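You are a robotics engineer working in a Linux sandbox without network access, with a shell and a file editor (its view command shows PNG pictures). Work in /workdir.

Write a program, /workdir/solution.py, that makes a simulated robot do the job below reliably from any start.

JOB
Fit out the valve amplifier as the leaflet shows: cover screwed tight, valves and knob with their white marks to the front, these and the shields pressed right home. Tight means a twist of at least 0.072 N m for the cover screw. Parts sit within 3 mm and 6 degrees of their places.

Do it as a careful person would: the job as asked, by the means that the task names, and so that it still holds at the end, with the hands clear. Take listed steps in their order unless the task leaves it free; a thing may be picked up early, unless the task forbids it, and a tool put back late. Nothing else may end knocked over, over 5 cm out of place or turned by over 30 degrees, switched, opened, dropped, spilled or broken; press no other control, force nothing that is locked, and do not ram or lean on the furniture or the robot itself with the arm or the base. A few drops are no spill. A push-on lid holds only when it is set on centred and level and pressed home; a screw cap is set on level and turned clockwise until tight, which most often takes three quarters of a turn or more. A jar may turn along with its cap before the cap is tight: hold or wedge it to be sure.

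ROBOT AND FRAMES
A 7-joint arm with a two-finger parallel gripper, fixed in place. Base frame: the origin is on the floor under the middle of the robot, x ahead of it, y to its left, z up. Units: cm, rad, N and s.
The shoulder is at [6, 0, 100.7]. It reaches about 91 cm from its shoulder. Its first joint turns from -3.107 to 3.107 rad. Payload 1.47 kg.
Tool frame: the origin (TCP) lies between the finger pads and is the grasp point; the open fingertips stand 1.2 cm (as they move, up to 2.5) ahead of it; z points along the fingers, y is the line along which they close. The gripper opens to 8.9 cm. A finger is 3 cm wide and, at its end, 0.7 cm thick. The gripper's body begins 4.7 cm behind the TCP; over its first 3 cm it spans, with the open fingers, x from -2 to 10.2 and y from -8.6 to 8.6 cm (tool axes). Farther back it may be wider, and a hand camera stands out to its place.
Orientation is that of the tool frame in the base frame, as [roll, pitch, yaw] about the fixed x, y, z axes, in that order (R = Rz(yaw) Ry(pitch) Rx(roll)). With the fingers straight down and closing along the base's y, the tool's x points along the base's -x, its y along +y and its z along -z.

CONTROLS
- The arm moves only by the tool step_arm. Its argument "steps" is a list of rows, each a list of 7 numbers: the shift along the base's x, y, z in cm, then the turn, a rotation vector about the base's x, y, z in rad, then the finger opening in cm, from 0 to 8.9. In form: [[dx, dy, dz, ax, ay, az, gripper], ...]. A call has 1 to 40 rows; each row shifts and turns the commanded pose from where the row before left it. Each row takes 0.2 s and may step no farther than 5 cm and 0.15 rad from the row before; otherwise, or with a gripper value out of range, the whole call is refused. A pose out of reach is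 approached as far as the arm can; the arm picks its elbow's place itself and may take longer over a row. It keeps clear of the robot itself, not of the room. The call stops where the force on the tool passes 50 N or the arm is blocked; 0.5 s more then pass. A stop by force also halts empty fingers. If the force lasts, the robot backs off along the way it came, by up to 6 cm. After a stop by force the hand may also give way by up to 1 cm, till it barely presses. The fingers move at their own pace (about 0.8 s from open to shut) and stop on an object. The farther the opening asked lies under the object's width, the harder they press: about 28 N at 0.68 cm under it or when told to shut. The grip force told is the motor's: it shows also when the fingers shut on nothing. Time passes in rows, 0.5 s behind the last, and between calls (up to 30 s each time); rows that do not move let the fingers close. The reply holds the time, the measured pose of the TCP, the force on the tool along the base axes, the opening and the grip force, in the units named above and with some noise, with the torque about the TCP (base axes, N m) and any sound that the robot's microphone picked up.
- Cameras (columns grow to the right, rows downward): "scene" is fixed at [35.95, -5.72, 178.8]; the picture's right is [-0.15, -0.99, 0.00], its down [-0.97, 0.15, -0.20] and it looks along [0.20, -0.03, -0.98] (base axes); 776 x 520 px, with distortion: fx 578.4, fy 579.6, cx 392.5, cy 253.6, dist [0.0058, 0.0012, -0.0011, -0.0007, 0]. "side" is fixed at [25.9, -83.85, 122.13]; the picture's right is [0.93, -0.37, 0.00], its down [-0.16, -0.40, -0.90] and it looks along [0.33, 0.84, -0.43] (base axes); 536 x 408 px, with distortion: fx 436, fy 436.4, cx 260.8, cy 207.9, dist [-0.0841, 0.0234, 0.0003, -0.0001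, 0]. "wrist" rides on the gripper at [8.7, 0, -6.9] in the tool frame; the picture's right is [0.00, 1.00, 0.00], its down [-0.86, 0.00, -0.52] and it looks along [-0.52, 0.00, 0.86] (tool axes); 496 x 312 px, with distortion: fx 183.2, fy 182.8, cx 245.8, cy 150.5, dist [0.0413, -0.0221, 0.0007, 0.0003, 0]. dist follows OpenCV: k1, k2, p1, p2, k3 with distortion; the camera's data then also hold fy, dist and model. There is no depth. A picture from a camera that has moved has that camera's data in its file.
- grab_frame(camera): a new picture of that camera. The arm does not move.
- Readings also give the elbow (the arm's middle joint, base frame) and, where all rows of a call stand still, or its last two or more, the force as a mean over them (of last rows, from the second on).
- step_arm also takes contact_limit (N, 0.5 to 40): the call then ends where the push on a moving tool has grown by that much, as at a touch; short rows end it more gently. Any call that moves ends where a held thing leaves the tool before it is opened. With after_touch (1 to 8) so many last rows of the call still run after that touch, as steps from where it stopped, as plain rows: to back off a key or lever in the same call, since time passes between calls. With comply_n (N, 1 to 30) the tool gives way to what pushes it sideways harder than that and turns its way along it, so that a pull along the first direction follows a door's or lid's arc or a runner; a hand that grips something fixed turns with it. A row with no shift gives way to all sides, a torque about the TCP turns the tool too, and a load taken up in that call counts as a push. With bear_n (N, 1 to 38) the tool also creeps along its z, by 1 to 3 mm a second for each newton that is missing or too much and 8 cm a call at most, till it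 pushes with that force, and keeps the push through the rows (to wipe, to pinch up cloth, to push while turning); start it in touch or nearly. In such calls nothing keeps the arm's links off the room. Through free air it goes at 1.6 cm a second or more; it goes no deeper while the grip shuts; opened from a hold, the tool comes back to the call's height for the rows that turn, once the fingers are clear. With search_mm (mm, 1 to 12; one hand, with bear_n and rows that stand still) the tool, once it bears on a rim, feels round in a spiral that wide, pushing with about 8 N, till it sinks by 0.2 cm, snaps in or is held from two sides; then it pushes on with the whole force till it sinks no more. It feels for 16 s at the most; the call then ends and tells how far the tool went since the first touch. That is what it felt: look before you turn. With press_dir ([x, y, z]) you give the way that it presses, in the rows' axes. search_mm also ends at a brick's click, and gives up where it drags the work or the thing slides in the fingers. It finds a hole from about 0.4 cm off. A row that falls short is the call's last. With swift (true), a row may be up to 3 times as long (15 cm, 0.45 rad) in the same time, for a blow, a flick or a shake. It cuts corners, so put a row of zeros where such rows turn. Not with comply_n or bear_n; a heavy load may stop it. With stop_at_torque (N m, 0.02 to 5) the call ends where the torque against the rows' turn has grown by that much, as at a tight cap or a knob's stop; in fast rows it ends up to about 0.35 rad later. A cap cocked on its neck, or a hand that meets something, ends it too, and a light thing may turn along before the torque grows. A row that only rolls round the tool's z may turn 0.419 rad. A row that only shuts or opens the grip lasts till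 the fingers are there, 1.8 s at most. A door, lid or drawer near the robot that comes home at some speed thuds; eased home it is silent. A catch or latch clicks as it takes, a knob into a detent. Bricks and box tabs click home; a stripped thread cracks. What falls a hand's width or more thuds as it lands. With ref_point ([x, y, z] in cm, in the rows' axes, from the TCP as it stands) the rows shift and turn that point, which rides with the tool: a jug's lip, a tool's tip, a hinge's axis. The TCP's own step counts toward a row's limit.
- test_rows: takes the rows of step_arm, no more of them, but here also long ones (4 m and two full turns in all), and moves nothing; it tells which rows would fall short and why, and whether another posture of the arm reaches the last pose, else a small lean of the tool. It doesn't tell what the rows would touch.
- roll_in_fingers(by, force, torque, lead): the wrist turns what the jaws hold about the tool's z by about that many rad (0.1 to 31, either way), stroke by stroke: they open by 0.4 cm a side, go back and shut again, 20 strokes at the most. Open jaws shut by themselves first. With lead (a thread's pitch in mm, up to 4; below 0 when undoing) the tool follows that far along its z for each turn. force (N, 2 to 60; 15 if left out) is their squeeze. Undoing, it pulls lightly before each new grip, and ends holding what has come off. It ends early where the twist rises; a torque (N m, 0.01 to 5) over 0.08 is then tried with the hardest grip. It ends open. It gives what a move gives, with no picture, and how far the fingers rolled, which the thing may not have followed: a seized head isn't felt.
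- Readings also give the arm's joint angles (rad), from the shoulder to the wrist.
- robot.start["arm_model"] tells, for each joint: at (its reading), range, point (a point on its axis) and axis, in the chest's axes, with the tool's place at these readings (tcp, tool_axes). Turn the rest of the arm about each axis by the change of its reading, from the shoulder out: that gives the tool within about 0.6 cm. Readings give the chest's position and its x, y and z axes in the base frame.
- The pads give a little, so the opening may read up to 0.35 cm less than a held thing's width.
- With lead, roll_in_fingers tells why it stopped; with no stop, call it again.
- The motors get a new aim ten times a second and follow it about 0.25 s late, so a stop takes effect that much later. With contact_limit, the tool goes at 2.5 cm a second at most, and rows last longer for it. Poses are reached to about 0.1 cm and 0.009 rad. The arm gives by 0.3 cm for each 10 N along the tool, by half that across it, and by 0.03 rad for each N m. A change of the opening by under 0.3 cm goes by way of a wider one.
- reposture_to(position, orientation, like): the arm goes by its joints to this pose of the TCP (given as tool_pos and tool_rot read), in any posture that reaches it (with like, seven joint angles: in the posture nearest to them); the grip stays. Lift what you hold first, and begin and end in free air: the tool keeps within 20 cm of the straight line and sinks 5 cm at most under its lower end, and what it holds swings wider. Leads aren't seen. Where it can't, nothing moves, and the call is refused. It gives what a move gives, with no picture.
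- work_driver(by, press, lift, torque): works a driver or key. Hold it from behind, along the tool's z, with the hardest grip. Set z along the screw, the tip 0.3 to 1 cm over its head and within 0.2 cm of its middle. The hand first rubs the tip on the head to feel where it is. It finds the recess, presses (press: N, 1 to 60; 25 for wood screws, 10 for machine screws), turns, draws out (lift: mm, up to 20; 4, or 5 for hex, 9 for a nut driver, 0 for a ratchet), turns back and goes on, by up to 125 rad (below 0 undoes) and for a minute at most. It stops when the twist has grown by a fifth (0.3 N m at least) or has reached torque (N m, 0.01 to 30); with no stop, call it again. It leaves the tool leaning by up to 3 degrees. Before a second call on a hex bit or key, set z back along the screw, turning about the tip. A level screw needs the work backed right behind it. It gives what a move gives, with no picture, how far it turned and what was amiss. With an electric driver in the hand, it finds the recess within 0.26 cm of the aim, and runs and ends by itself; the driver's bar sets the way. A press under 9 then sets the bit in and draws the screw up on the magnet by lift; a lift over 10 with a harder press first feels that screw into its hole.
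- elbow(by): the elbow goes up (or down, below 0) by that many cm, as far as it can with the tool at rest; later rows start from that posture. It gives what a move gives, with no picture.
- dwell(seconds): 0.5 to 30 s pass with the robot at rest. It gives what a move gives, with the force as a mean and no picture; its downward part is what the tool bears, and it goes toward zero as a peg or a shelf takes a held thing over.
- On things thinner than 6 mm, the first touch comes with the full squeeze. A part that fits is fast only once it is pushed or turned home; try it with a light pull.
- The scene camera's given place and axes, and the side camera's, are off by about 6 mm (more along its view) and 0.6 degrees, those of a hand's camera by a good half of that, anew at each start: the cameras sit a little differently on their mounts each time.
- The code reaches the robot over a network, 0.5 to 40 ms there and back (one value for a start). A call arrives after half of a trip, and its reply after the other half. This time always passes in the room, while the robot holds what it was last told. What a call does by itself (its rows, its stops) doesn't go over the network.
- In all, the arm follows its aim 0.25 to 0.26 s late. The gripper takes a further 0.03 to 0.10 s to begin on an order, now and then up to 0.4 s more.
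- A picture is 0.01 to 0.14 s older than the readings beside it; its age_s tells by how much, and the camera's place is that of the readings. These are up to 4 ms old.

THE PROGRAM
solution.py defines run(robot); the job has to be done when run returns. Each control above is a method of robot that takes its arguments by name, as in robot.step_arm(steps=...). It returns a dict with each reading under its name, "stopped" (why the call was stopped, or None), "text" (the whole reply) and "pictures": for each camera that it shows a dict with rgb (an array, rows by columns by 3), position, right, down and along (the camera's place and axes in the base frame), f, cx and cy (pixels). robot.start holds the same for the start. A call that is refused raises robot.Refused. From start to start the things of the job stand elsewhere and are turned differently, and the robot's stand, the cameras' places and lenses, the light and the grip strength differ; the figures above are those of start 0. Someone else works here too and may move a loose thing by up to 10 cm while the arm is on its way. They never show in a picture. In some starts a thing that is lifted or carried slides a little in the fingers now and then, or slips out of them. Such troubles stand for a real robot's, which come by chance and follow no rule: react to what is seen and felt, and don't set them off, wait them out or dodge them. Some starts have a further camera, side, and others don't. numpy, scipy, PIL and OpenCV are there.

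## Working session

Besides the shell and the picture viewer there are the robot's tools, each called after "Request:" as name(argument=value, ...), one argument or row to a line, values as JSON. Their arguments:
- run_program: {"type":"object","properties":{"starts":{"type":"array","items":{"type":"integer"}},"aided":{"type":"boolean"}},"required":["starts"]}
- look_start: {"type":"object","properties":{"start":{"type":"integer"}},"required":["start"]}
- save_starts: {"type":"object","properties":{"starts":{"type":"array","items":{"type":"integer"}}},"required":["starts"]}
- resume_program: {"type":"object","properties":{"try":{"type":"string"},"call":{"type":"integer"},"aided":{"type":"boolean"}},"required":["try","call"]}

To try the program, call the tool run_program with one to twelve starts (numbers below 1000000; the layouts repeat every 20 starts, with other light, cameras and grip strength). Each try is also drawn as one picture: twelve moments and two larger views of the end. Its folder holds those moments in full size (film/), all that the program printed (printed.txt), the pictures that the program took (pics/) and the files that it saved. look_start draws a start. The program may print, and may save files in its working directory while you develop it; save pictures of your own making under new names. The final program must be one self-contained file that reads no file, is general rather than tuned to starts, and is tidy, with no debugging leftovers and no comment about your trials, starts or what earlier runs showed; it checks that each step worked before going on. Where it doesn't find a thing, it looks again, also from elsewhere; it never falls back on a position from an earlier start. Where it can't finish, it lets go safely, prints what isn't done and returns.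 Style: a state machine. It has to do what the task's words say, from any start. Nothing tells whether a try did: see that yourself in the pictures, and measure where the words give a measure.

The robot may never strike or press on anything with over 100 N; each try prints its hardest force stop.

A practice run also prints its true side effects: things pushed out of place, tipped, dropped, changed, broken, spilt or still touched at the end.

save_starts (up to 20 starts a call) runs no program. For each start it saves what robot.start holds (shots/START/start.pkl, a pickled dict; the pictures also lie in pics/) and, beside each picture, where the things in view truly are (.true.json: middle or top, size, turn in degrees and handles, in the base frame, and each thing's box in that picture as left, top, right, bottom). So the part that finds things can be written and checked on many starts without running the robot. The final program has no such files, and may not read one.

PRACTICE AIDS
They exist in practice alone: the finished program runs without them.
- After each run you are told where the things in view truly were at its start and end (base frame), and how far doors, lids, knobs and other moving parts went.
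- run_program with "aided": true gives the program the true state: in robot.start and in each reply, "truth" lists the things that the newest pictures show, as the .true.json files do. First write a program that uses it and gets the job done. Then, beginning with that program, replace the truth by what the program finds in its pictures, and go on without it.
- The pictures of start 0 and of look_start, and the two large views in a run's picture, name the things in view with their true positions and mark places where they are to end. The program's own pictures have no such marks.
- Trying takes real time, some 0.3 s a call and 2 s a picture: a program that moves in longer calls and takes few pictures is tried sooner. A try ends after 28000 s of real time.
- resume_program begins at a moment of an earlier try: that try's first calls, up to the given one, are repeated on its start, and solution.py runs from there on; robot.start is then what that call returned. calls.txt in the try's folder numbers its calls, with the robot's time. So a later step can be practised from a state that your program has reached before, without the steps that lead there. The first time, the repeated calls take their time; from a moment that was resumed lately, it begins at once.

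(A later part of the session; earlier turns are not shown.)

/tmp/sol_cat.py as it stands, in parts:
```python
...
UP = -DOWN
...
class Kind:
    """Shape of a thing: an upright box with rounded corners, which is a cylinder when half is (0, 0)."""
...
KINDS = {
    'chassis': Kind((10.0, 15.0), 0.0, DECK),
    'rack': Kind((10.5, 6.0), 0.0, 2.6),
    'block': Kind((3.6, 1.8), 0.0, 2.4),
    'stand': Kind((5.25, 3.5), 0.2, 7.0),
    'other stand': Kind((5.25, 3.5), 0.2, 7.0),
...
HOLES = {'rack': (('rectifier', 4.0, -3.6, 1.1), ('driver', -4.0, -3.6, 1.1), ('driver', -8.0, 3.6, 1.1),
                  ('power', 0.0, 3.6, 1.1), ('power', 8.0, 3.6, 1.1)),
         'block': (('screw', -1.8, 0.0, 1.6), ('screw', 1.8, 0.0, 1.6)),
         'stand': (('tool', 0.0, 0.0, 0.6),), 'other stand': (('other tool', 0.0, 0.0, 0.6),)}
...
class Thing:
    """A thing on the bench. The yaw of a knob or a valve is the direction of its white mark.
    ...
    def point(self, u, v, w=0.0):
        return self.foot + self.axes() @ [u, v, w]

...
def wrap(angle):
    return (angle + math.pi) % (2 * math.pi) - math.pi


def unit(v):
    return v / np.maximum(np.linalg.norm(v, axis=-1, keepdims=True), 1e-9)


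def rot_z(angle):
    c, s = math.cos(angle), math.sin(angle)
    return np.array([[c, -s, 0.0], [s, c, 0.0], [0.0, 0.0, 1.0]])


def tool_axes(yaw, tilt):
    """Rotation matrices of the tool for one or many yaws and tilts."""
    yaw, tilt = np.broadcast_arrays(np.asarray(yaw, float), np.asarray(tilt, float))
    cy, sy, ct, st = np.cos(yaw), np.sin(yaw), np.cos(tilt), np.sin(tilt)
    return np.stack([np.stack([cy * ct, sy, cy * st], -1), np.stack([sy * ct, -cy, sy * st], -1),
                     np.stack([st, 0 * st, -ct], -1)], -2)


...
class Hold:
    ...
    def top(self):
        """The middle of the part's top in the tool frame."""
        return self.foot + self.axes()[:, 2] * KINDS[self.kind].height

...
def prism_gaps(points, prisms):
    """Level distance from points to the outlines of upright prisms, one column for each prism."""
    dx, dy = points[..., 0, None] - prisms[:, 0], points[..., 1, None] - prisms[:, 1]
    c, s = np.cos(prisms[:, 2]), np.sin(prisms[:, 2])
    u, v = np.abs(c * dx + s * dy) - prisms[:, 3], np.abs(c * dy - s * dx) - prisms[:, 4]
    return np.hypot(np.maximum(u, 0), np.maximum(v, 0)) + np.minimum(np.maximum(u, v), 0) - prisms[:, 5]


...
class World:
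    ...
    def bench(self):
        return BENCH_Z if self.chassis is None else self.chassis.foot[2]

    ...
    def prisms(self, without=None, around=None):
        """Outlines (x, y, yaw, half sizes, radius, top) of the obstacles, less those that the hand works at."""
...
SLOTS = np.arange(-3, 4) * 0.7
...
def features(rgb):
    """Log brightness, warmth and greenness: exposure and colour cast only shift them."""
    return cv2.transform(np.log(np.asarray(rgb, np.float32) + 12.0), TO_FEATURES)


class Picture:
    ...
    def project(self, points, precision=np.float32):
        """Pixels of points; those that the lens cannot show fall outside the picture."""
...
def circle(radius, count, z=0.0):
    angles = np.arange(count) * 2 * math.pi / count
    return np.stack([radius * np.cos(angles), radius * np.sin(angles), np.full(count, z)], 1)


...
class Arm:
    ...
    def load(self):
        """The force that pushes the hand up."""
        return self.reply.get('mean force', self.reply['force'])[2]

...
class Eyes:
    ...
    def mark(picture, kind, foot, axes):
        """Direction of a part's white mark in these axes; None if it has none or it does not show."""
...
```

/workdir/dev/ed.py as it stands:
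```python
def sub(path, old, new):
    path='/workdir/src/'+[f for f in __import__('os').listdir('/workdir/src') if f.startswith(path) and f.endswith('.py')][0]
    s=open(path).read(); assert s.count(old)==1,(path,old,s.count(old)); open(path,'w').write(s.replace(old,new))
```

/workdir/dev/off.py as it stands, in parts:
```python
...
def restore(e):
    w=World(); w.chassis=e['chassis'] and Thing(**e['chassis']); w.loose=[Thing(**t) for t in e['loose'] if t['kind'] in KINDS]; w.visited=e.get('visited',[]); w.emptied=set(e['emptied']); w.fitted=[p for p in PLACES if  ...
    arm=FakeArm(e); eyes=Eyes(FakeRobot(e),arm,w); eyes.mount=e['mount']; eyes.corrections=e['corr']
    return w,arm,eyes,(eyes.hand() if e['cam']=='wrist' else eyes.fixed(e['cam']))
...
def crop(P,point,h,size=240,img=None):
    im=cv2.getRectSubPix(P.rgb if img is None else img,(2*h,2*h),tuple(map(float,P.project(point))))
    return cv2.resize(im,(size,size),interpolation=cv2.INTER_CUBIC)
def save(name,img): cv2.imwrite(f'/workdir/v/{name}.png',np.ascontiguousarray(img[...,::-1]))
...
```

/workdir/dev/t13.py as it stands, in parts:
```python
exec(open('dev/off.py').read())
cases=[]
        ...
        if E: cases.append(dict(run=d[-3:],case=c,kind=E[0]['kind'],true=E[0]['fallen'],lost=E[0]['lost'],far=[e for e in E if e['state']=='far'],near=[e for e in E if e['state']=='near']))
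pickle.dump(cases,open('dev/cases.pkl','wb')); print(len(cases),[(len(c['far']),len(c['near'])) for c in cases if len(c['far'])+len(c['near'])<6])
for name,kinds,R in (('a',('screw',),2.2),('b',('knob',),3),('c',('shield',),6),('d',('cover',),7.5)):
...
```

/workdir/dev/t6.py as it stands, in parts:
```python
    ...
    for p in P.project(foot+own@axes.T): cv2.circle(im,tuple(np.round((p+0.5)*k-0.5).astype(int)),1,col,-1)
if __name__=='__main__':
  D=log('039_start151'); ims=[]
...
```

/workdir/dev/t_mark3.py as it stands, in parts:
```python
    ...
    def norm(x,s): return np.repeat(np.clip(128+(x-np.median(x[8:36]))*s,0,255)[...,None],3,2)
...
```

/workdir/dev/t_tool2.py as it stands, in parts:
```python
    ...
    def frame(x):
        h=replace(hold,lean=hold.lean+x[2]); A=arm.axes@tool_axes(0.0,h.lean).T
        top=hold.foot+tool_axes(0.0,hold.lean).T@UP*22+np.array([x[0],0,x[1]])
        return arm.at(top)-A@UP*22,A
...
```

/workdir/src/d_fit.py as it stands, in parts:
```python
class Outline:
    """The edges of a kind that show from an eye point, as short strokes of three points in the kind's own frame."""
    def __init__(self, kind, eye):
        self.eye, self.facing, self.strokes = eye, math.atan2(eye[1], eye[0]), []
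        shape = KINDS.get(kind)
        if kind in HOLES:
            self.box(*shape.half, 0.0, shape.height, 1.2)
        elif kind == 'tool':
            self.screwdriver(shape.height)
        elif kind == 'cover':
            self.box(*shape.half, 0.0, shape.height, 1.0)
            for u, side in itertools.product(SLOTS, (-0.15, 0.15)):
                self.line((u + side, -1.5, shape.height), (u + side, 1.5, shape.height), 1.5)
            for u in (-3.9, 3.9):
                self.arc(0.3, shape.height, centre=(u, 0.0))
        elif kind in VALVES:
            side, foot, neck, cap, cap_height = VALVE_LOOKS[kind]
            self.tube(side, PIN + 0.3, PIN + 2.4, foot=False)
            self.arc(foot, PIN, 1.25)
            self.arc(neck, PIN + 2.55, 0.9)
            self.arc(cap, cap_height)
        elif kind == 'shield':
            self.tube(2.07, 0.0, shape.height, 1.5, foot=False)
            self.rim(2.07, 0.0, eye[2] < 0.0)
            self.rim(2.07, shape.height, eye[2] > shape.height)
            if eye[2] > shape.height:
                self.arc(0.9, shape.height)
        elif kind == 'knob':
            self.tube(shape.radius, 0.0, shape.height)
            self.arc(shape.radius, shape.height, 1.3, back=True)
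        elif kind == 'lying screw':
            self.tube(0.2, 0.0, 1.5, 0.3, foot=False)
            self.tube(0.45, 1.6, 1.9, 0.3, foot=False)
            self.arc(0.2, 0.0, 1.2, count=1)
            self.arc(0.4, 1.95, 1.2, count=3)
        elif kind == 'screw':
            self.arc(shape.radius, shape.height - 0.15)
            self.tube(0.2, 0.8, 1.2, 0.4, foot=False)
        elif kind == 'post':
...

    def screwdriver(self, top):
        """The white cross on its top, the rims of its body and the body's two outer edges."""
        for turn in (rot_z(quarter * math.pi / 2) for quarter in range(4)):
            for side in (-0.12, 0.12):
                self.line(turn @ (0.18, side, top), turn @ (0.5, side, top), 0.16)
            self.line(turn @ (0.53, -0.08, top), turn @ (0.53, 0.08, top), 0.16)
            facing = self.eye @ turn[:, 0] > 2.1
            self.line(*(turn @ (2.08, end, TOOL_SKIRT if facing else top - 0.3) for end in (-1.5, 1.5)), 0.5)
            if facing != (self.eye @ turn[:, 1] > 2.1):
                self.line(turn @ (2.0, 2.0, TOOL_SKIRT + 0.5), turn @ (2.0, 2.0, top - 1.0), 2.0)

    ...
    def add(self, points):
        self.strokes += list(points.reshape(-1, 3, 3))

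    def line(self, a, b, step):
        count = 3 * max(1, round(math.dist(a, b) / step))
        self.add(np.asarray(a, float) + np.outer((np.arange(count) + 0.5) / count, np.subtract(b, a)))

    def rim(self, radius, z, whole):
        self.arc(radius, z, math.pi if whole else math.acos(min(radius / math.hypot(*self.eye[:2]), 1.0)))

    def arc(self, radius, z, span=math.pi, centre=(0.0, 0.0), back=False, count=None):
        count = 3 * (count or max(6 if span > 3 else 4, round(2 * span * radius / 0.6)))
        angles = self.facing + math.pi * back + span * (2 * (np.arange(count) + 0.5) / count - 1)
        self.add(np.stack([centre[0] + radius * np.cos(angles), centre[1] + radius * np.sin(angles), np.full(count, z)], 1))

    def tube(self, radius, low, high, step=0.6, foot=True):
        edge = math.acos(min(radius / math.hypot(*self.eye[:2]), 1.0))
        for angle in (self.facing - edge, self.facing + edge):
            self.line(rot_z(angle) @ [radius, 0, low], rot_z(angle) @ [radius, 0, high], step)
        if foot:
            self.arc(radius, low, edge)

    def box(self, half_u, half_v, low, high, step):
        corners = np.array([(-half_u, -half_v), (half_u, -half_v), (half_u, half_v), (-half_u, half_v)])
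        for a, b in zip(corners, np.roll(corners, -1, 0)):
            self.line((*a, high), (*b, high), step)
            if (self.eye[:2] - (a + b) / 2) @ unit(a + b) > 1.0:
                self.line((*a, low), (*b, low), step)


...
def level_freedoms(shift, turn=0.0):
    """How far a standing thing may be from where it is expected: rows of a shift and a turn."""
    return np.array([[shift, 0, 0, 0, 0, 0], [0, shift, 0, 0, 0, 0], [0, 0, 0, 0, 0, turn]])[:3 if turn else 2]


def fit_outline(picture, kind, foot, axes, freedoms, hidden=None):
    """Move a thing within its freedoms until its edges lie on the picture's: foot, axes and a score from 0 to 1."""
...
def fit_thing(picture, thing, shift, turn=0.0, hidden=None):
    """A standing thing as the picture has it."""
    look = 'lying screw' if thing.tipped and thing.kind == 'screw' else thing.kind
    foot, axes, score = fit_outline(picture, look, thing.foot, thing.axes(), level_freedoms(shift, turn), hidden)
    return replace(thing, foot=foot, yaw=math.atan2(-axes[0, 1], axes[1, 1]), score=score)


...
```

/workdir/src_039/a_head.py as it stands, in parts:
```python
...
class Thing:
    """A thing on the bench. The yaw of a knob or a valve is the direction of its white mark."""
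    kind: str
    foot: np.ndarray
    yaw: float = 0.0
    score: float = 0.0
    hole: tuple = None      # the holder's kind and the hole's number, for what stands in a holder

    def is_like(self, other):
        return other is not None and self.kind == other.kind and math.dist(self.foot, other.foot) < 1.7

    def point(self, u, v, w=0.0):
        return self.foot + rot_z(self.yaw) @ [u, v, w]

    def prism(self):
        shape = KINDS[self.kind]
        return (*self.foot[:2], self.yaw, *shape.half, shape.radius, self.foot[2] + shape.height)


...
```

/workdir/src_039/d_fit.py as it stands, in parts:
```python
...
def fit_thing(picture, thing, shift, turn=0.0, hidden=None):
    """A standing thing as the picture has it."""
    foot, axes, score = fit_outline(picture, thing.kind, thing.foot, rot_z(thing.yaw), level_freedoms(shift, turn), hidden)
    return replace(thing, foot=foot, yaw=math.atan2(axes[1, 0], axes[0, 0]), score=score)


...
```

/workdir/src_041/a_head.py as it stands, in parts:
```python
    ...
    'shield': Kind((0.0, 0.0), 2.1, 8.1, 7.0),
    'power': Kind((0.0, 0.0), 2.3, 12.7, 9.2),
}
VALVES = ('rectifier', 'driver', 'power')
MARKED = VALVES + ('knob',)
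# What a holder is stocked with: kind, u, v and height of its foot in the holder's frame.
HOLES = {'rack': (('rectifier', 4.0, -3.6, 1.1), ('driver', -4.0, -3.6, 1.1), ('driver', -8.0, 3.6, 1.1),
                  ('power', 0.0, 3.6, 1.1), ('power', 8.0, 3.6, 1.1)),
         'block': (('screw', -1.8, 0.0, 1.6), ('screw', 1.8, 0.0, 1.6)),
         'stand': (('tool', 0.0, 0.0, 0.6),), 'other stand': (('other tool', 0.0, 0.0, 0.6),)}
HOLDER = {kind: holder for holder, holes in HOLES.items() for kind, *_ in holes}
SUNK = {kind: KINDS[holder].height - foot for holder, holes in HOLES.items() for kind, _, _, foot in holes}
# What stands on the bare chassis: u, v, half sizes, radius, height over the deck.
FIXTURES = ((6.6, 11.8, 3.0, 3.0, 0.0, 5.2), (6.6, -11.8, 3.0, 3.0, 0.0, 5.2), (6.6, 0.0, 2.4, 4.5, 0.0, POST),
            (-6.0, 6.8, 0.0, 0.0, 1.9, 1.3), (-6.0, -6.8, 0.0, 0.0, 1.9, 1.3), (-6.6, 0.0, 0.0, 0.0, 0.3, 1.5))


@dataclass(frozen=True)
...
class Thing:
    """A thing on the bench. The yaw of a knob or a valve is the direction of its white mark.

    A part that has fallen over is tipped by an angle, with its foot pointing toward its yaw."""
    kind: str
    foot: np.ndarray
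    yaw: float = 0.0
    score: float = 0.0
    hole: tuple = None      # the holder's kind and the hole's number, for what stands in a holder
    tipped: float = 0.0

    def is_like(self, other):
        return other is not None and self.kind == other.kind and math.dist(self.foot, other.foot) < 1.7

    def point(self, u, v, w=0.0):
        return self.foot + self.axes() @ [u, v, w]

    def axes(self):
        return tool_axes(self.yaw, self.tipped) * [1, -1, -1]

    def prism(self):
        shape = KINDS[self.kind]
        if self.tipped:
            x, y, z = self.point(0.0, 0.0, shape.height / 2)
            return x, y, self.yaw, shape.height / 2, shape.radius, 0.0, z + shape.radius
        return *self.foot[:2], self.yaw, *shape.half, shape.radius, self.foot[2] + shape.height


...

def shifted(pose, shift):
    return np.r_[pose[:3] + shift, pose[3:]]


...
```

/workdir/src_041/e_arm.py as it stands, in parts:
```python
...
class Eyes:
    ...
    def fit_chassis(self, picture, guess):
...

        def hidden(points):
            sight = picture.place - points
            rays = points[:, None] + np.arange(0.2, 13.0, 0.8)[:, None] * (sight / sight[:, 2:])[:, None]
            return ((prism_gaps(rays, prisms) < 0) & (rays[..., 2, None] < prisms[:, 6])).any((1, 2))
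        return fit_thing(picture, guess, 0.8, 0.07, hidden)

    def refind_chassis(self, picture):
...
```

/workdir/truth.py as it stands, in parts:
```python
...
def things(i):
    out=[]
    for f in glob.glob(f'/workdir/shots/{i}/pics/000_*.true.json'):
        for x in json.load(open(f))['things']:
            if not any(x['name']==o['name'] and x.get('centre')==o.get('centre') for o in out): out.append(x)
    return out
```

View /workdir/v/a.png

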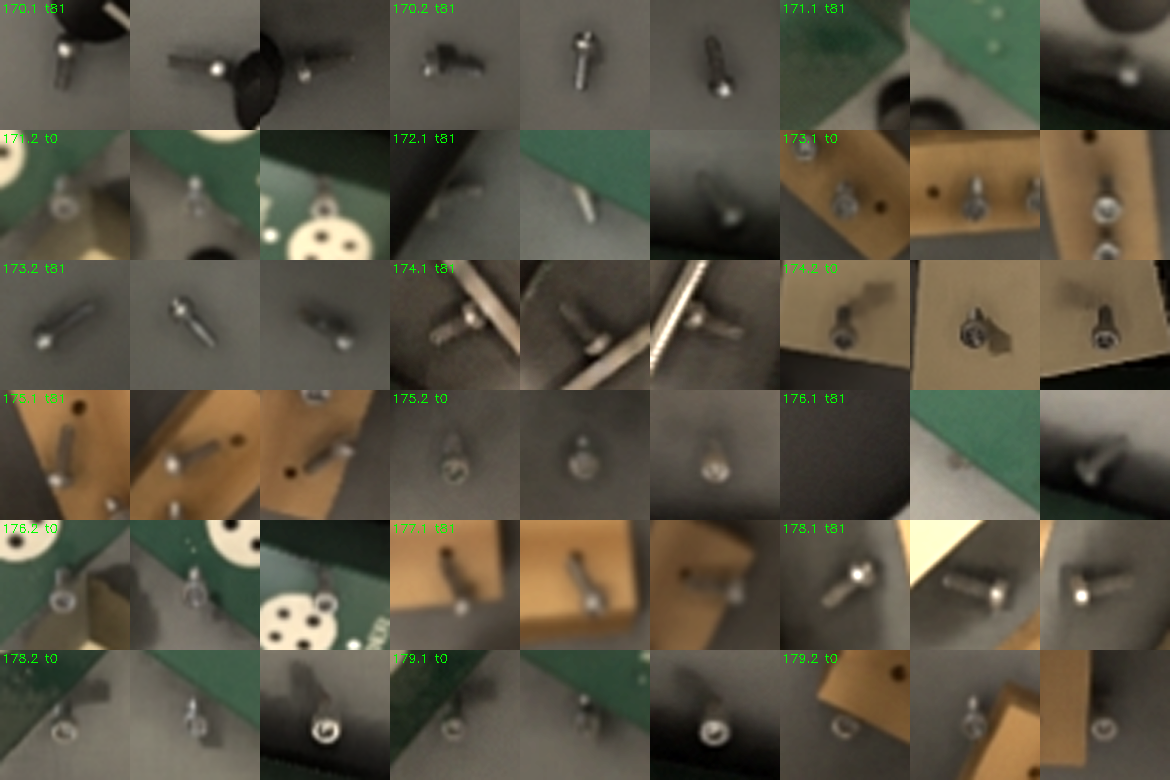

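View /workdir/v/b.png

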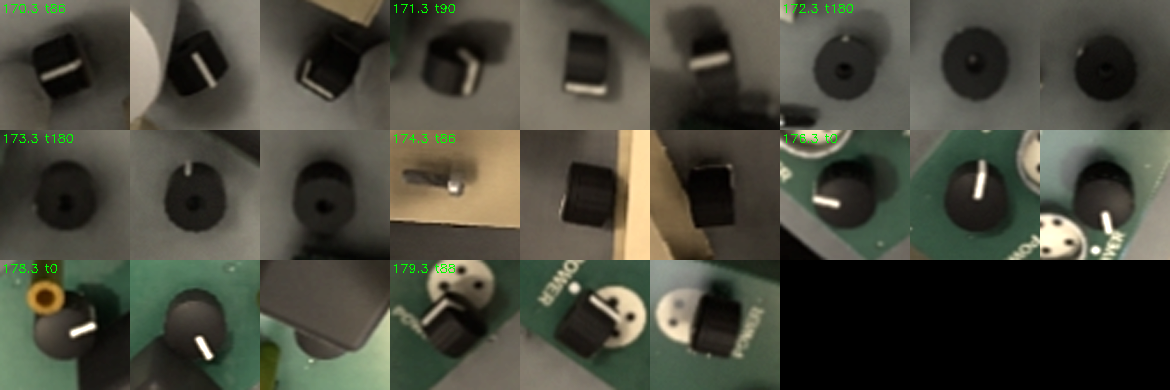

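View /workdir/v/c.png

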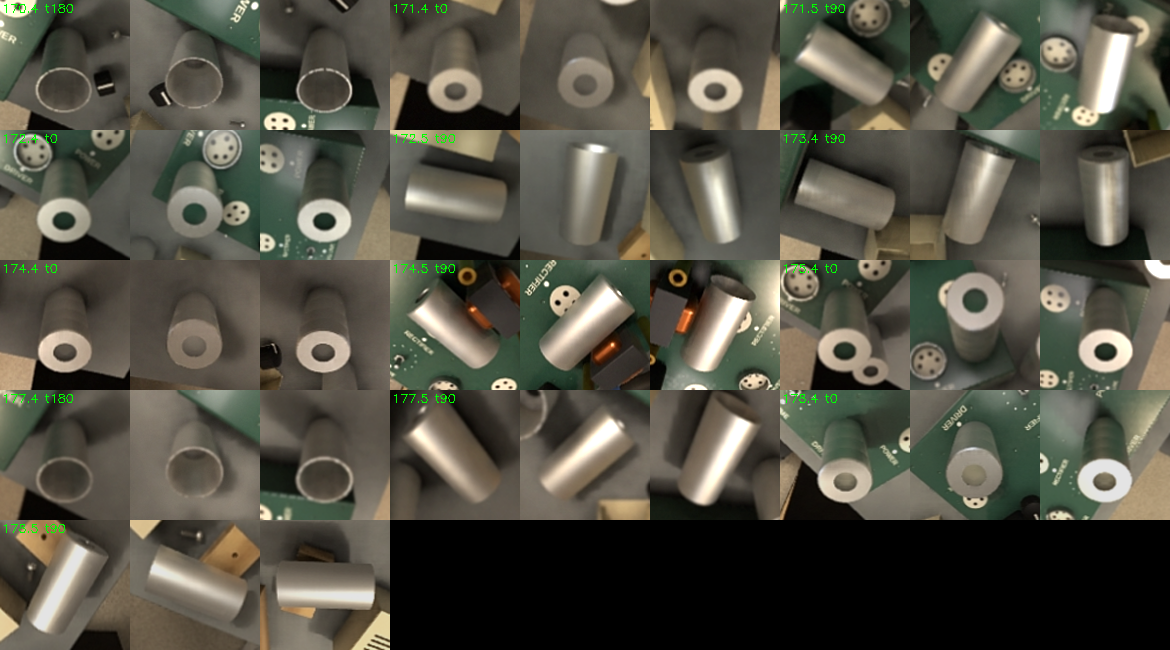

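View /workdir/v/d.png

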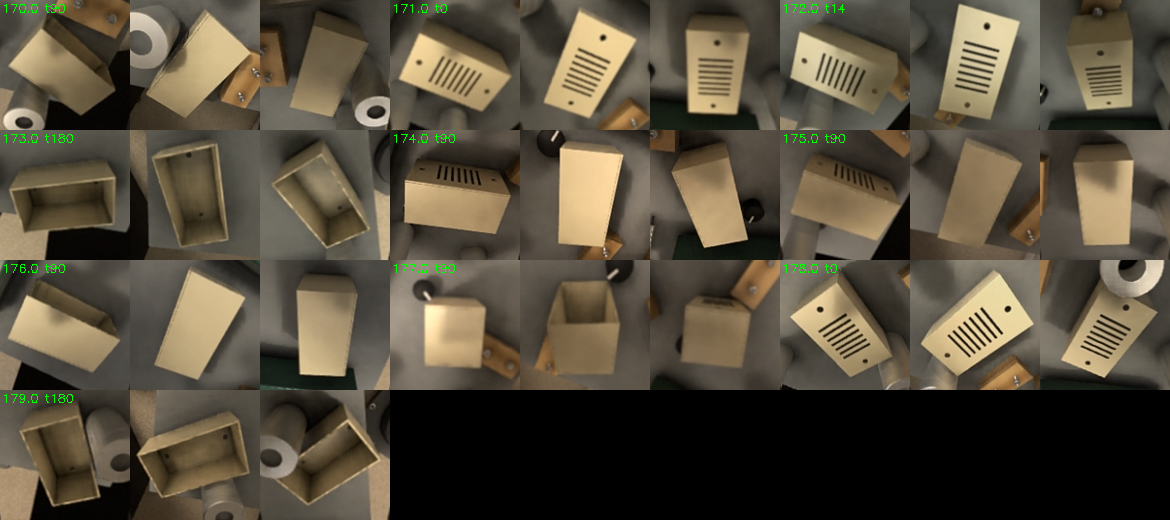

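```bash
cd /workdir && cat > /tmp/e.py <<'EOF'
exec(open('dev/ed.py').read())
sub('a', """    'power': Kind((0.0, 0.0), 2.3, 12.7, 9.2),
}
""", """    'power': Kind((0.0, 0.0), 2.3, 12.7, 9.2),
    # Parts that have fallen over count as kinds of their own; grip_at is the highest level that the pads can pinch.
    'lying screw': Kind((1.0, 0.45), 0.0, 0.64),
    'lying knob': Kind((0.9, 1.4), 0.0, 2.7, 1.35),
    'upturned knob': Kind((0.0, 0.0), 1.4, 1.8, 1.8),
    'lying shield': Kind((4.05, 2.1), 0.0, 4.2, 2.1),
    'upturned shield': Kind((0.0, 0.0), 2.1, 8.1, 8.1),
    'cover on end': Kind((2.6, 2.8), 0.0, 10.0, 10.0),
    'cover on its side': Kind((5.0, 2.6), 0.0, 5.6, 5.6),
    'upturned cover': Kind((5.0, 2.8), 0.0, 5.2, 5.2),
}
# Which part that is, and how it is turned about x and y, in degrees. A quarter turn about y brings it nearer to upright.
FALLEN = {'lying screw': ('screw', 0, -81), 'lying knob': ('knob', 0, -88), 'upturned knob': ('knob', 0, 180),
          'lying shield': ('shield', 0, -90), 'upturned shield': ('shield', 0, 180), 'cover on end': ('cover', 0, -90),
          'cover on its side': ('cover', 90, 0), 'upturned cover': ('cover', 0, 180)}
""")
sub('a', '''    """A thing on the bench. The yaw of a knob or a valve is the direction of its white mark.

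    A part that has fallen over is tipped by an angle, with its foot pointing toward its yaw."""
''', '''    """A thing on the bench. The yaw of a knob or a valve is the direction of its white mark."""
''')
sub('a', "    tipped: float = 0.0\n", "")
sub('a', """        return self.foot + self.axes() @ [u, v, w]

    def axes(self):
        return tool_axes(self.yaw, self.tipped) * [1, -1, -1]
""", """        return self.foot + rot_z(self.yaw) @ [u, v, w]
""")
sub('a', """        if self.tipped:
            x, y, z = self.point(0.0, 0.0, shape.height / 2)
            return x, y, self.yaw, shape.height / 2, shape.radius, 0.0, z + shape.radius
""", "")
sub('a', """def shifted(pose, shift):""", '''def own_frame(kind):
    """The part that a kind is a way of lying of, with its foot and axes in that kind's frame."""
    part, *turn = FALLEN.get(kind, (kind, 0, 0))
    axes = Rotation.from_euler('xy', turn, degrees=True).as_matrix()
    return part, (UP * KINDS[kind].height - axes[:, 2] * KINDS[part].height) / 2, axes


def shifted(pose, shift):''')
sub('d', """    look = 'lying screw' if thing.tipped and thing.kind == 'screw' else thing.kind
    foot, axes, score = fit_outline(picture, look, thing.foot, thing.axes(), level_freedoms(shift, turn), hidden)
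    return replace(thing, foot=foot, yaw=math.atan2(-axes[0, 1], axes[1, 1]), score=score)""",
"""    foot, axes, score = fit_outline(picture, thing.kind, thing.foot, rot_z(thing.yaw), level_freedoms(shift, turn), hidden)
    return replace(thing, foot=foot, yaw=math.atan2(axes[1, 0], axes[0, 0]), score=score)""")
sub('d', """        if kind in HOLES:
            self.box(*shape.half, 0.0, shape.height, 1.2)
""", """        if kind in FALLEN:
            part, foot, axes = own_frame(kind)
            look = Outline('screw in profile' if part == 'screw' else part, (eye - foot) @ axes)
            self.add(foot + np.array(look.strokes) @ axes.T)
        elif kind in HOLES:
            self.box(*shape.half, 0.0, shape.height, 1.2)
""")
sub('d', """            self.box(*shape.half, 0.0, shape.height, 1.0)
            for u, side in itertools.product(SLOTS, (-0.15, 0.15)):
                self.line((u + side, -1.5, shape.height), (u + side, 1.5, shape.height), 1.5)
            for u in (-3.9, 3.9):
                self.arc(0.3, shape.height, centre=(u, 0.0))
""", """            self.cover(shape)
""")
sub('d', """            self.tube(shape.radius, 0.0, shape.height)
            self.arc(shape.radius, shape.height, 1.3, back=True)
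        elif kind == 'lying screw':""", """            self.tube(shape.radius, 0.0, shape.height, foot=False)
            for z, facing in ((0.0, eye[2] < 0.0), (shape.height, eye[2] > shape.height)):
                if facing:
                    self.arc(shape.radius, z, 1.3, back=True)
                else:
                    self.rim(shape.radius, z, False)
        elif kind == 'screw in profile':""")
sub('d', """    def screwdriver(self, top):""", '''    def cover(self, shape):
        """The edges of the faces that are turned to the eye, and the slots and holes in its top."""
        middle, half = UP * shape.height / 2, np.array([*shape.half, shape.height / 2])
        for axis, *signs in itertools.product(range(3), (-1, 1), (-1, 1)):
            side = np.insert(signs, axis, 0)
            if (side * (self.eye - middle) > half + 0.5).any():
                self.line(*(middle + half * np.insert(signs, axis, end) for end in (-1, 1)), 1.0)
        if self.eye[2] > shape.height + 0.5:
            for u, side in itertools.product(SLOTS, (-0.15, 0.15)):
                self.line((u + side, -1.5, shape.height), (u + side, 1.5, shape.height), 1.5)
            for u in (-3.9, 3.9):
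                self.arc(0.3, shape.height, centre=(u, 0.0))

    def screwdriver(self, top):''')
s=open('src/d_fit.py').read()
s+='''

def evidence(picture, kind, feet, yaw):
    """How far a picture's edges speak for or against a thing, at each of some feet that lie close together."""
    axes, middle = rot_z(yaw), feet.mean(0)
    strokes = np.array(Outline(kind, (picture.place - middle) @ axes).strokes) @ axes.T
    ends, pixels = picture.project(middle + strokes), picture.project(feet[:, None] + strokes[:, 1])
    cosine, sine = np.hsplit(unit(ends[:, 2] - ends[:, 0]), 2)
    slope_x, slope_y = (cv2.remap(image, pixels, None, cv2.INTER_LINEAR) for image in picture.slopes)
    across, along = (np.sqrt(np.einsum('ijk,ijk->ij', slope, slope))
                     for slope in (slope_x * sine - slope_y * cosine, slope_x * cosine + slope_y * sine))
    contrast = np.maximum(across - along, 0.0)
    return ((contrast / (contrast + 0.05) - 0.22) * cv2.remap(picture.free, pixels, None, cv2.INTER_NEAREST)).sum(1)


def square(half, count):
    """Level offsets on a grid that reaches half to each side."""
    ticks = np.linspace(-half, half, count)
    return np.array([(x, y, 0.0) for x in ticks for y in ticks])


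def is_hidden(points, eye, prisms):
    """Whether upright prisms stand between points and an eye above them."""
    sight = eye - points
    rays = points[:, None] + np.arange(0.2, 13.0, 0.8)[:, None] * (sight / sight[:, 2:])[:, None]
    return ((prism_gaps(rays, prisms) < 0) & (rays[..., 2, None] < prisms[:, 6])).any((1, 2))


class Hunt:
    """Looks for a fallen part in pictures from several sides, in all the ways that it can lie."""

    def __init__(self, pictures, prisms):
        self.pictures, self.prisms = pictures, prisms

    def best(self, kind, feet, yaws):
        """The best of these feet and yaws. A picture has no say where known things hide the part."""
        in_sight = [~is_hidden(feet + UP * KINDS[kind].height, picture.place, self.prisms) for picture in self.pictures]
        scores = np.array([sum(evidence(picture, kind, feet, yaw) * say for picture, say in zip(self.pictures, in_sight))
                           for yaw in yaws])
        turn, at = np.unravel_index(np.argmax(scores), scores.shape)
        return Thing(kind, feet[at], wrap(yaws[turn]), float(scores[turn, at]))

    @staticmethod
    def yaw_step(kind, step):
        """The turn that shifts a kind's corners by a step; a full one for round things."""
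        shape = KINDS[kind]
        return step / math.hypot(*shape.half) if shape.half[0] else 2 * math.pi

    def polish(self, thing, steps):
        for step in steps:
            turns = np.arange(-2, 3) * self.yaw_step(thing.kind, step) if KINDS[thing.kind].half[0] else np.zeros(1)
            thing = self.best(thing.kind, thing.foot + square(3 * step, 7), thing.yaw + turns)
        return thing

    def comb(self, kind, feet, step):
        """The best match among feet that lie close together, or its reverse."""
        return self.best(kind, feet, np.arange(0.0, math.pi, self.yaw_step(kind, 1.3 * step)))
'''
open('src/d_fit.py','w').write(s)
sub('e', """
        def hidden(points):
            sight = picture.place - points
            rays = points[:, None] + np.arange(0.2, 13.0, 0.8)[:, None] * (sight / sight[:, 2:])[:, None]
            return ((prism_gaps(rays, prisms) < 0) & (rays[..., 2, None] < prisms[:, 6])).any((1, 2))
        return fit_thing(picture, guess, 0.8, 0.07, hidden)""", """        return fit_thing(picture, guess, 0.8, 0.07, lambda points: is_hidden(points, picture.place, prisms))""")
EOF
python3 /tmp/e.py
cat > dev/t14.py <<'EOF'
exec(open('dev/off.py').read())
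import time
for i in range(6): KINDS[f'x{i}']=Kind((0,0),1.0,1.0)
cases=pickle.load(open('dev/cases.pkl','rb'))
def kinds_of(part): return [part]+[k for k in FALLEN if FALLEN[k][0]==part]
def ground(w,pts,prisms):
    inside=prism_gaps(pts,prisms)<0
    return np.maximum(np.where(inside,prisms[:,6],0).max(1),w.bench)
def centre(t): return t.foot+UP*KINDS[t.kind].height/2
def draw(P,t,im,c,h,size,col):
    own=np.array(Outline(t.kind,(P.place-t.foot)@rot_z(t.yaw)).strokes)[:,1]
    for p in P.project(t.foot+own@rot_z(t.yaw).T): cv2.circle(im,tuple(np.round((p-P.project(c)+h)*size/2/h).astype(int)),1,col,-1)
def pics(c,tag):
    R=[restore(e) for e in c[tag]]; w=R[0][0]; w.loose=[t for t in w.loose if t.kind!=f"x{c['case']}"]
    return w,[r[3] for r in R]
if __name__=='__main__':
  for c in cases:
    if c['kind'] not in sys.argv[1:] or not c['near']: continue
    t0=time.time(); w,Ps=pics(c,'far'); prisms=w.prisms(); H=Hunt(Ps,prisms); true=np.array(c['true']['centre'])
    step={'cover':0.5,'shield':0.4}.get(c['kind'],0.25); G=[]
    for tile in c['lost']+square(10.5,4):
        feet=tile+square(3.5-step/2,round(7/step)); feet[:,2]=ground(w,feet,prisms)
        G+=[H.comb(k,feet,step) for k in kinds_of(c['kind'])]
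    t1=time.time(); G.sort(key=lambda t:-t.score)
    G=[max((H.polish(replace(g,yaw=g.yaw+f),(step/2,step/5)) for f in (0,math.pi)),key=lambda t:t.score) for g in G[:10]]; G.sort(key=lambda t:-t.score)
    good=[i for i,g in enumerate(G) if math.dist(centre(g),true)<0.8]; bad=[g for g in G if math.dist(centre(g),true)>1.5]
    print(c['run'],c['case'],'tilt',c['true']['tilt'],'off',(true-c['lost']).round(0),'rank',good[:1],(G[good[0]].kind,round(G[good[0]].score,1)) if good else '','false',bad and (bad[0].kind,round(bad[0].score,1),(centre(bad[0])-true).round(0)),f'{t1-t0:.1f}+{time.time()-t1:.1f}s',flush=True)
EOF
(python3 dev/t14.py screw knob > /tmp/o1 2>&1 & python3 dev/t14.py shield cover > /tmp/o2 2>&1; wait); cat /tmp/o1 /tmp/o2
```

```text
Traceback (most recent call last):
  File "/workdir/dev/t14.py", line 19, in <module>
    t0=time.time(); w,Ps=pics(c,'far'); prisms=w.prisms(); H=Hunt(Ps,prisms); true=np.array(c['true']['centre'])
                         ~~~~^^^^^^^^^
  File "/workdir/dev/t14.py", line 14, in pics
    R=[restore(e) for e in c[tag]]; w=R[0][0]; w.loose=[t for t in w.loose if t.kind!=f"x{c['case']}"]
       ~~~~~~~^^^
  File "<string>", line 15, in restore
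TypeError: Thing.__init__() got an unexpected keyword argument 'tipped'
Traceback (most recent call last):
  File "/workdir/dev/t14.py", line 19, in <module>
    t0=time.time(); w,Ps=pics(c,'far'); prisms=w.prisms(); H=Hunt(Ps,prisms); true=np.array(c['true']['centre'])
                         ~~~~^^^^^^^^^
  File "/workdir/dev/t14.py", line 14, in pics
    R=[restore(e) for e in c[tag]]; w=R[0][0]; w.loose=[t for t in w.loose if t.kind!=f"x{c['case']}"]
       ~~~~~~~^^^
  File "<string>", line 15, in restore
TypeError: Thing.__init__() got an unexpected keyword argument 'tipped'
```

```bash
cd /workdir && python3 - <<'EOF'
import pickle
cases=pickle.load(open('dev/cases.pkl','rb'))
for c in cases:
    for e in c['far']+c['near']:
        for d in [e['chassis'],e['part']]+e['loose']: d and d.pop('tipped',None)
pickle.dump(cases,open('dev/cases.pkl','wb'))
EOF
(python3 dev/t14.py screw knob > /tmp/o1 2>&1 & python3 dev/t14.py shield cover > /tmp/o2 2>&1; wait); cat /tmp/o1 /tmp/o2
```

```text
170 1 tilt 81 off [-1. -6.  0.] rank []  false ('lying screw', 15.3, array([ 3., -0.,  2.])) 1.6+0.2s
170 2 tilt 81 off [ 0. -5.  0.] rank []  false ('lying screw', 15.9, array([-3., 10.,  6.])) 1.3+0.2s
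170 3 tilt 86 off [-5. -9.  1.] rank [0] ('lying knob', 28.3) false ('upturned knob', 17.7, array([ 5., 12.,  5.])) 2.1+0.1s
171 1 tilt 81 off [ 1. -6.  0.] rank []  false ('lying screw', 16.7, array([3., 9., 6.])) 1.2+0.2s
171 2 tilt 0 off [ 4. -6.  7.] rank []  false ('lying screw', 14.7, array([ 5., -5., -5.])) 1.2+0.2s
171 3 tilt 90 off [2. 2. 1.] rank [0] ('lying knob', 22.1) false ('lying knob', 9.6, array([-9., -7.,  5.])) 2.1+0.1s
172 1 tilt 81 off [2. 2. 0.] rank []  false ('lying screw', 18.7, array([-3., -8.,  5.])) 1.3+0.2s
172 3 tilt 180 off [14.  4.  1.] rank [0] ('upturned knob', 33.1) false ('knob', 13.5, array([-22.,   2.,   6.])) 2.5+0.1s
173 1 tilt 0 off [-2. -7.  3.] rank []  false ('lying screw', 14.0, array([ 8.,  7., -1.])) 1.4+0.2s
173 2 tilt 81 off [ 0. -6.  0.] rank []  false ('lying screw', 11.5, array([ 7., -6.,  2.])) 0.8+0.1s
173 3 tilt 180 off [ 1. -1.  1.] rank [0] ('upturned knob', 30.5) false ('lying knob', 19.2, array([12.,  1.,  1.])) 2.4+0.1s
174 1 tilt 81 off [ 5. -6.  0.] rank []  false ('lying screw', 17.0, array([2., 1., 0.])) 1.2+0.2s
174 2 tilt 0 off [ 4. -6.  7.] rank []  false ('lying screw', 16.4, array([-7.,  9., -0.])) 1.4+0.2s
174 3 tilt 86 off [ 2. -6.  1.] rank [0] ('lying knob', 21.7) false ('knob', 17.5, array([-1., 13.,  5.])) 2.3+0.1s
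175 1 tilt 81 off [ 1. -6.  3.] rank []  false ('lying screw', 13.4, array([-3., 17.,  3.])) 1.4+0.2s
175 2 tilt 0 off [ 3. -5.  1.] rank []  false ('lying screw', 13.6, array([-5.,  8.,  5.])) 1.2+0.2s
176 1 tilt 81 off [ 3. -3.  0.] rank []  false ('lying screw', 15.0, array([-6.,  5.,  6.])) 1.3+0.2s
176 2 tilt 0 off [-2. -5.  7.] rank []  false ('lying screw', 14.5, array([-3.,  3., -1.])) 1.2+0.2s
176 3 tilt 0 off [-4. -3.  7.] rank [0] ('knob', 29.0) false ('knob', 16.8, array([ 7., 11.,  0.])) 1.9+0.1s
177 1 tilt 81 off [-2. -6.  3.] rank []  false ('lying screw', 12.9, array([ 3., -0., -0.])) 1.2+0.2s
178 1 tilt 81 off [-4. -5.  0.] rank []  false ('lying screw', 20.2, array([-5.,  4.,  5.])) 1.2+0.2s
178 2 tilt 0 off [ 2. -4.  1.] rank []  false ('lying screw', 16.2, array([-5., 11.,  5.])) 1.2+0.2s
178 3 tilt 0 off [ 2. -2.  7.] rank [4] ('knob', 13.4) false ('knob', 17.1, array([-5.,  7.,  0.])) 2.0+0.1s
179 1 tilt 0 off [ 3. -4.  1.] rank []  false ('lying screw', 13.1, array([-0.,  5.,  5.])) 0.8+0.1s
179 2 tilt 0 off [ 4. -5.  1.] rank []  false ('lying screw', 15.8, array([2., 7., 1.])) 1.2+0.2s
179 3 tilt 88 off [4. 2. 7.] rank [0] ('lying knob', 17.2) false ('lying knob', 8.6, array([-3.,  6.,  1.])) 1.4+0.1s
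170 0 tilt 90 off [-7. -8.  3.] rank [0] ('cover on its side', 90.2) false ('cover on its side', 40.6, array([10., 21.,  6.])) 9.6+0.6s
170 4 tilt 180 off [  2. -12.   4.] rank [0] ('upturned shield', 20.8) false ('lying shield', 16.0, array([-15.,  12.,  -2.])) 2.2+0.2s
171 0 tilt 0 off [-0. -4.  3.] rank [0] ('cover', 127.9) false ('cover on its side', 41.7, array([-0.,  3.,  0.])) 9.1+0.6s
171 4 tilt 0 off [-4. -4.  4.] rank [0] ('shield', 61.9) false ('lying shield', 20.8, array([ 3.,  9., -2.])) 2.3+0.2s
171 5 tilt 90 off [2. 6. 8.] rank [0] ('lying shield', 57.5) false ('lying shield', 24.3, array([2., 3., 0.])) 2.3+0.3s
172 0 tilt 14 off [ 1. -9.  4.] rank []  false ('cover', 48.0, array([-0.,  1., -1.])) 8.9+0.5s
172 4 tilt 0 off [-0. -4. 10.] rank [0] ('shield', 62.6) false ('lying shield', 15.1, array([-12.,  -3.,  -8.])) 2.3+0.2s
172 5 tilt 90 off [-0. -9.  2.] rank [0] ('lying shield', 38.8) false ('lying shield', 15.4, array([-1., 20.,  6.])) 2.3+0.3s
173 0 tilt 180 off [-11.   7.   2.] rank [5] ('cover on its side', 23.7) false ('cover on its side', 36.7, array([21.,  3.,  6.])) 9.0+0.5s
173 4 tilt 90 off [-1. -4.  2.] rank [0] ('lying shield', 29.6) false ('lying shield', 22.0, array([-12.,  16.,   0.])) 1.5+0.2s
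174 0 tilt 90 off [ 0. -6.  3.] rank [0] ('cover on its side', 104.0) false ('cover on its side', 56.1, array([-5., -1.,  0.])) 8.9+0.5s
174 4 tilt 0 off [-0. -0.  4.] rank [0] ('shield', 62.4) false ('lying shield', 21.7, array([-10.,  -2.,  -2.])) 2.1+0.2s
174 5 tilt 90 off [7. 0. 8.] rank [0] ('lying shield', 50.5) false ('lying shield', 22.6, array([ -8., -11.,   0.])) 2.2+0.3s
175 0 tilt 90 off [ -2. -10.   3.] rank [0] ('cover on its side', 98.9) false ('cover on its side', 44.4, array([0., 3., 0.])) 9.4+0.5s
175 4 tilt 0 off [ 1. -5. 10.] rank [0] ('shield', 47.3) false ('lying shield', 17.8, array([-12.,  -2.,  -8.])) 1.5+0.2s
175 5 tilt 90 off [-0.  0.  9.] rank [0] ('lying shield', 23.6) false ('lying shield', 19.6, array([-12.,  -8.,  -6.])) 1.6+0.2s
176 0 tilt 90 off [-8.  1.  3.] rank [0] ('cover on its side', 98.3) false ('cover on its side', 63.0, array([7., 5., 0.])) 8.7+0.5s
177 0 tilt 90 off [ 7. -5.  5.] rank [0] ('cover on end', 66.8) false ('upturned cover', 30.7, array([-1., 18.,  3.])) 8.7+0.5s
177 4 tilt 180 off [  0. -12.   4.] rank [1] ('upturned shield', 15.3) false ('lying shield', 16.3, array([-15.,  12.,  -2.])) 2.1+0.2s
177 5 tilt 90 off [ 1. -1.  2.] rank [0] ('lying shield', 33.5) false ('lying shield', 19.6, array([-2.,  2., -0.])) 2.1+0.3s
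178 0 tilt 0 off [ 2. -3.  3.] rank [0] ('cover', 154.2) false ('cover on its side', 71.5, array([-4.,  9.,  0.])) 8.5+0.6s
178 4 tilt 0 off [ 0.  3. 10.] rank []  false ('lying shield', 16.2, array([ 8.,  6., -2.])) 2.1+0.2s
178 5 tilt 90 off [ 7. -6.  4.] rank [0] ('lying shield', 46.8) false ('lying shield', 25.6, array([0., 4., 0.])) 2.0+0.3s
179 0 tilt 180 off [ -8. -14.   3.] rank [0] ('upturned cover', 75.5) false ('cover on its side', 38.6, array([17., 23.,  6.])) 7.9+0.5s
```

```bash
cd /workdir && cat > dev/t15.py <<'EOF'
__name__='x'; exec(open('dev/t14.py').read())
ims=[]
for c in cases:
    if c['kind']!='screw' or not c['near'] or (c['run'],c['case']) not in (('170',2),('172',1),('175',2),('177',1),('178',2),('173',2)): continue
    w,Ps=pics(c,'far'); true=np.array(c['true']['centre']); row=[]
    for P in Ps[:3]:
        k=2*round(1.2*183/30)+1; sm=cv2.GaussianBlur(P.rgb,(0,0),0.6)
        res=features(sm)-features(cv2.medianBlur(sm,k)); odd=np.linalg.norm(res,axis=2); f=odd/(odd+0.06)
        row+= [crop(P,true,50,200), crop(P,true,50,200,np.repeat((f*255).astype(np.uint8)[...,None],3,2))]
    row+=[row[0]*0]*(6-len(row)); ims.append(np.hstack(row))
save('a',np.vstack(ims))
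EOF
python3 dev/t15.py
```

```text
(no output)
```

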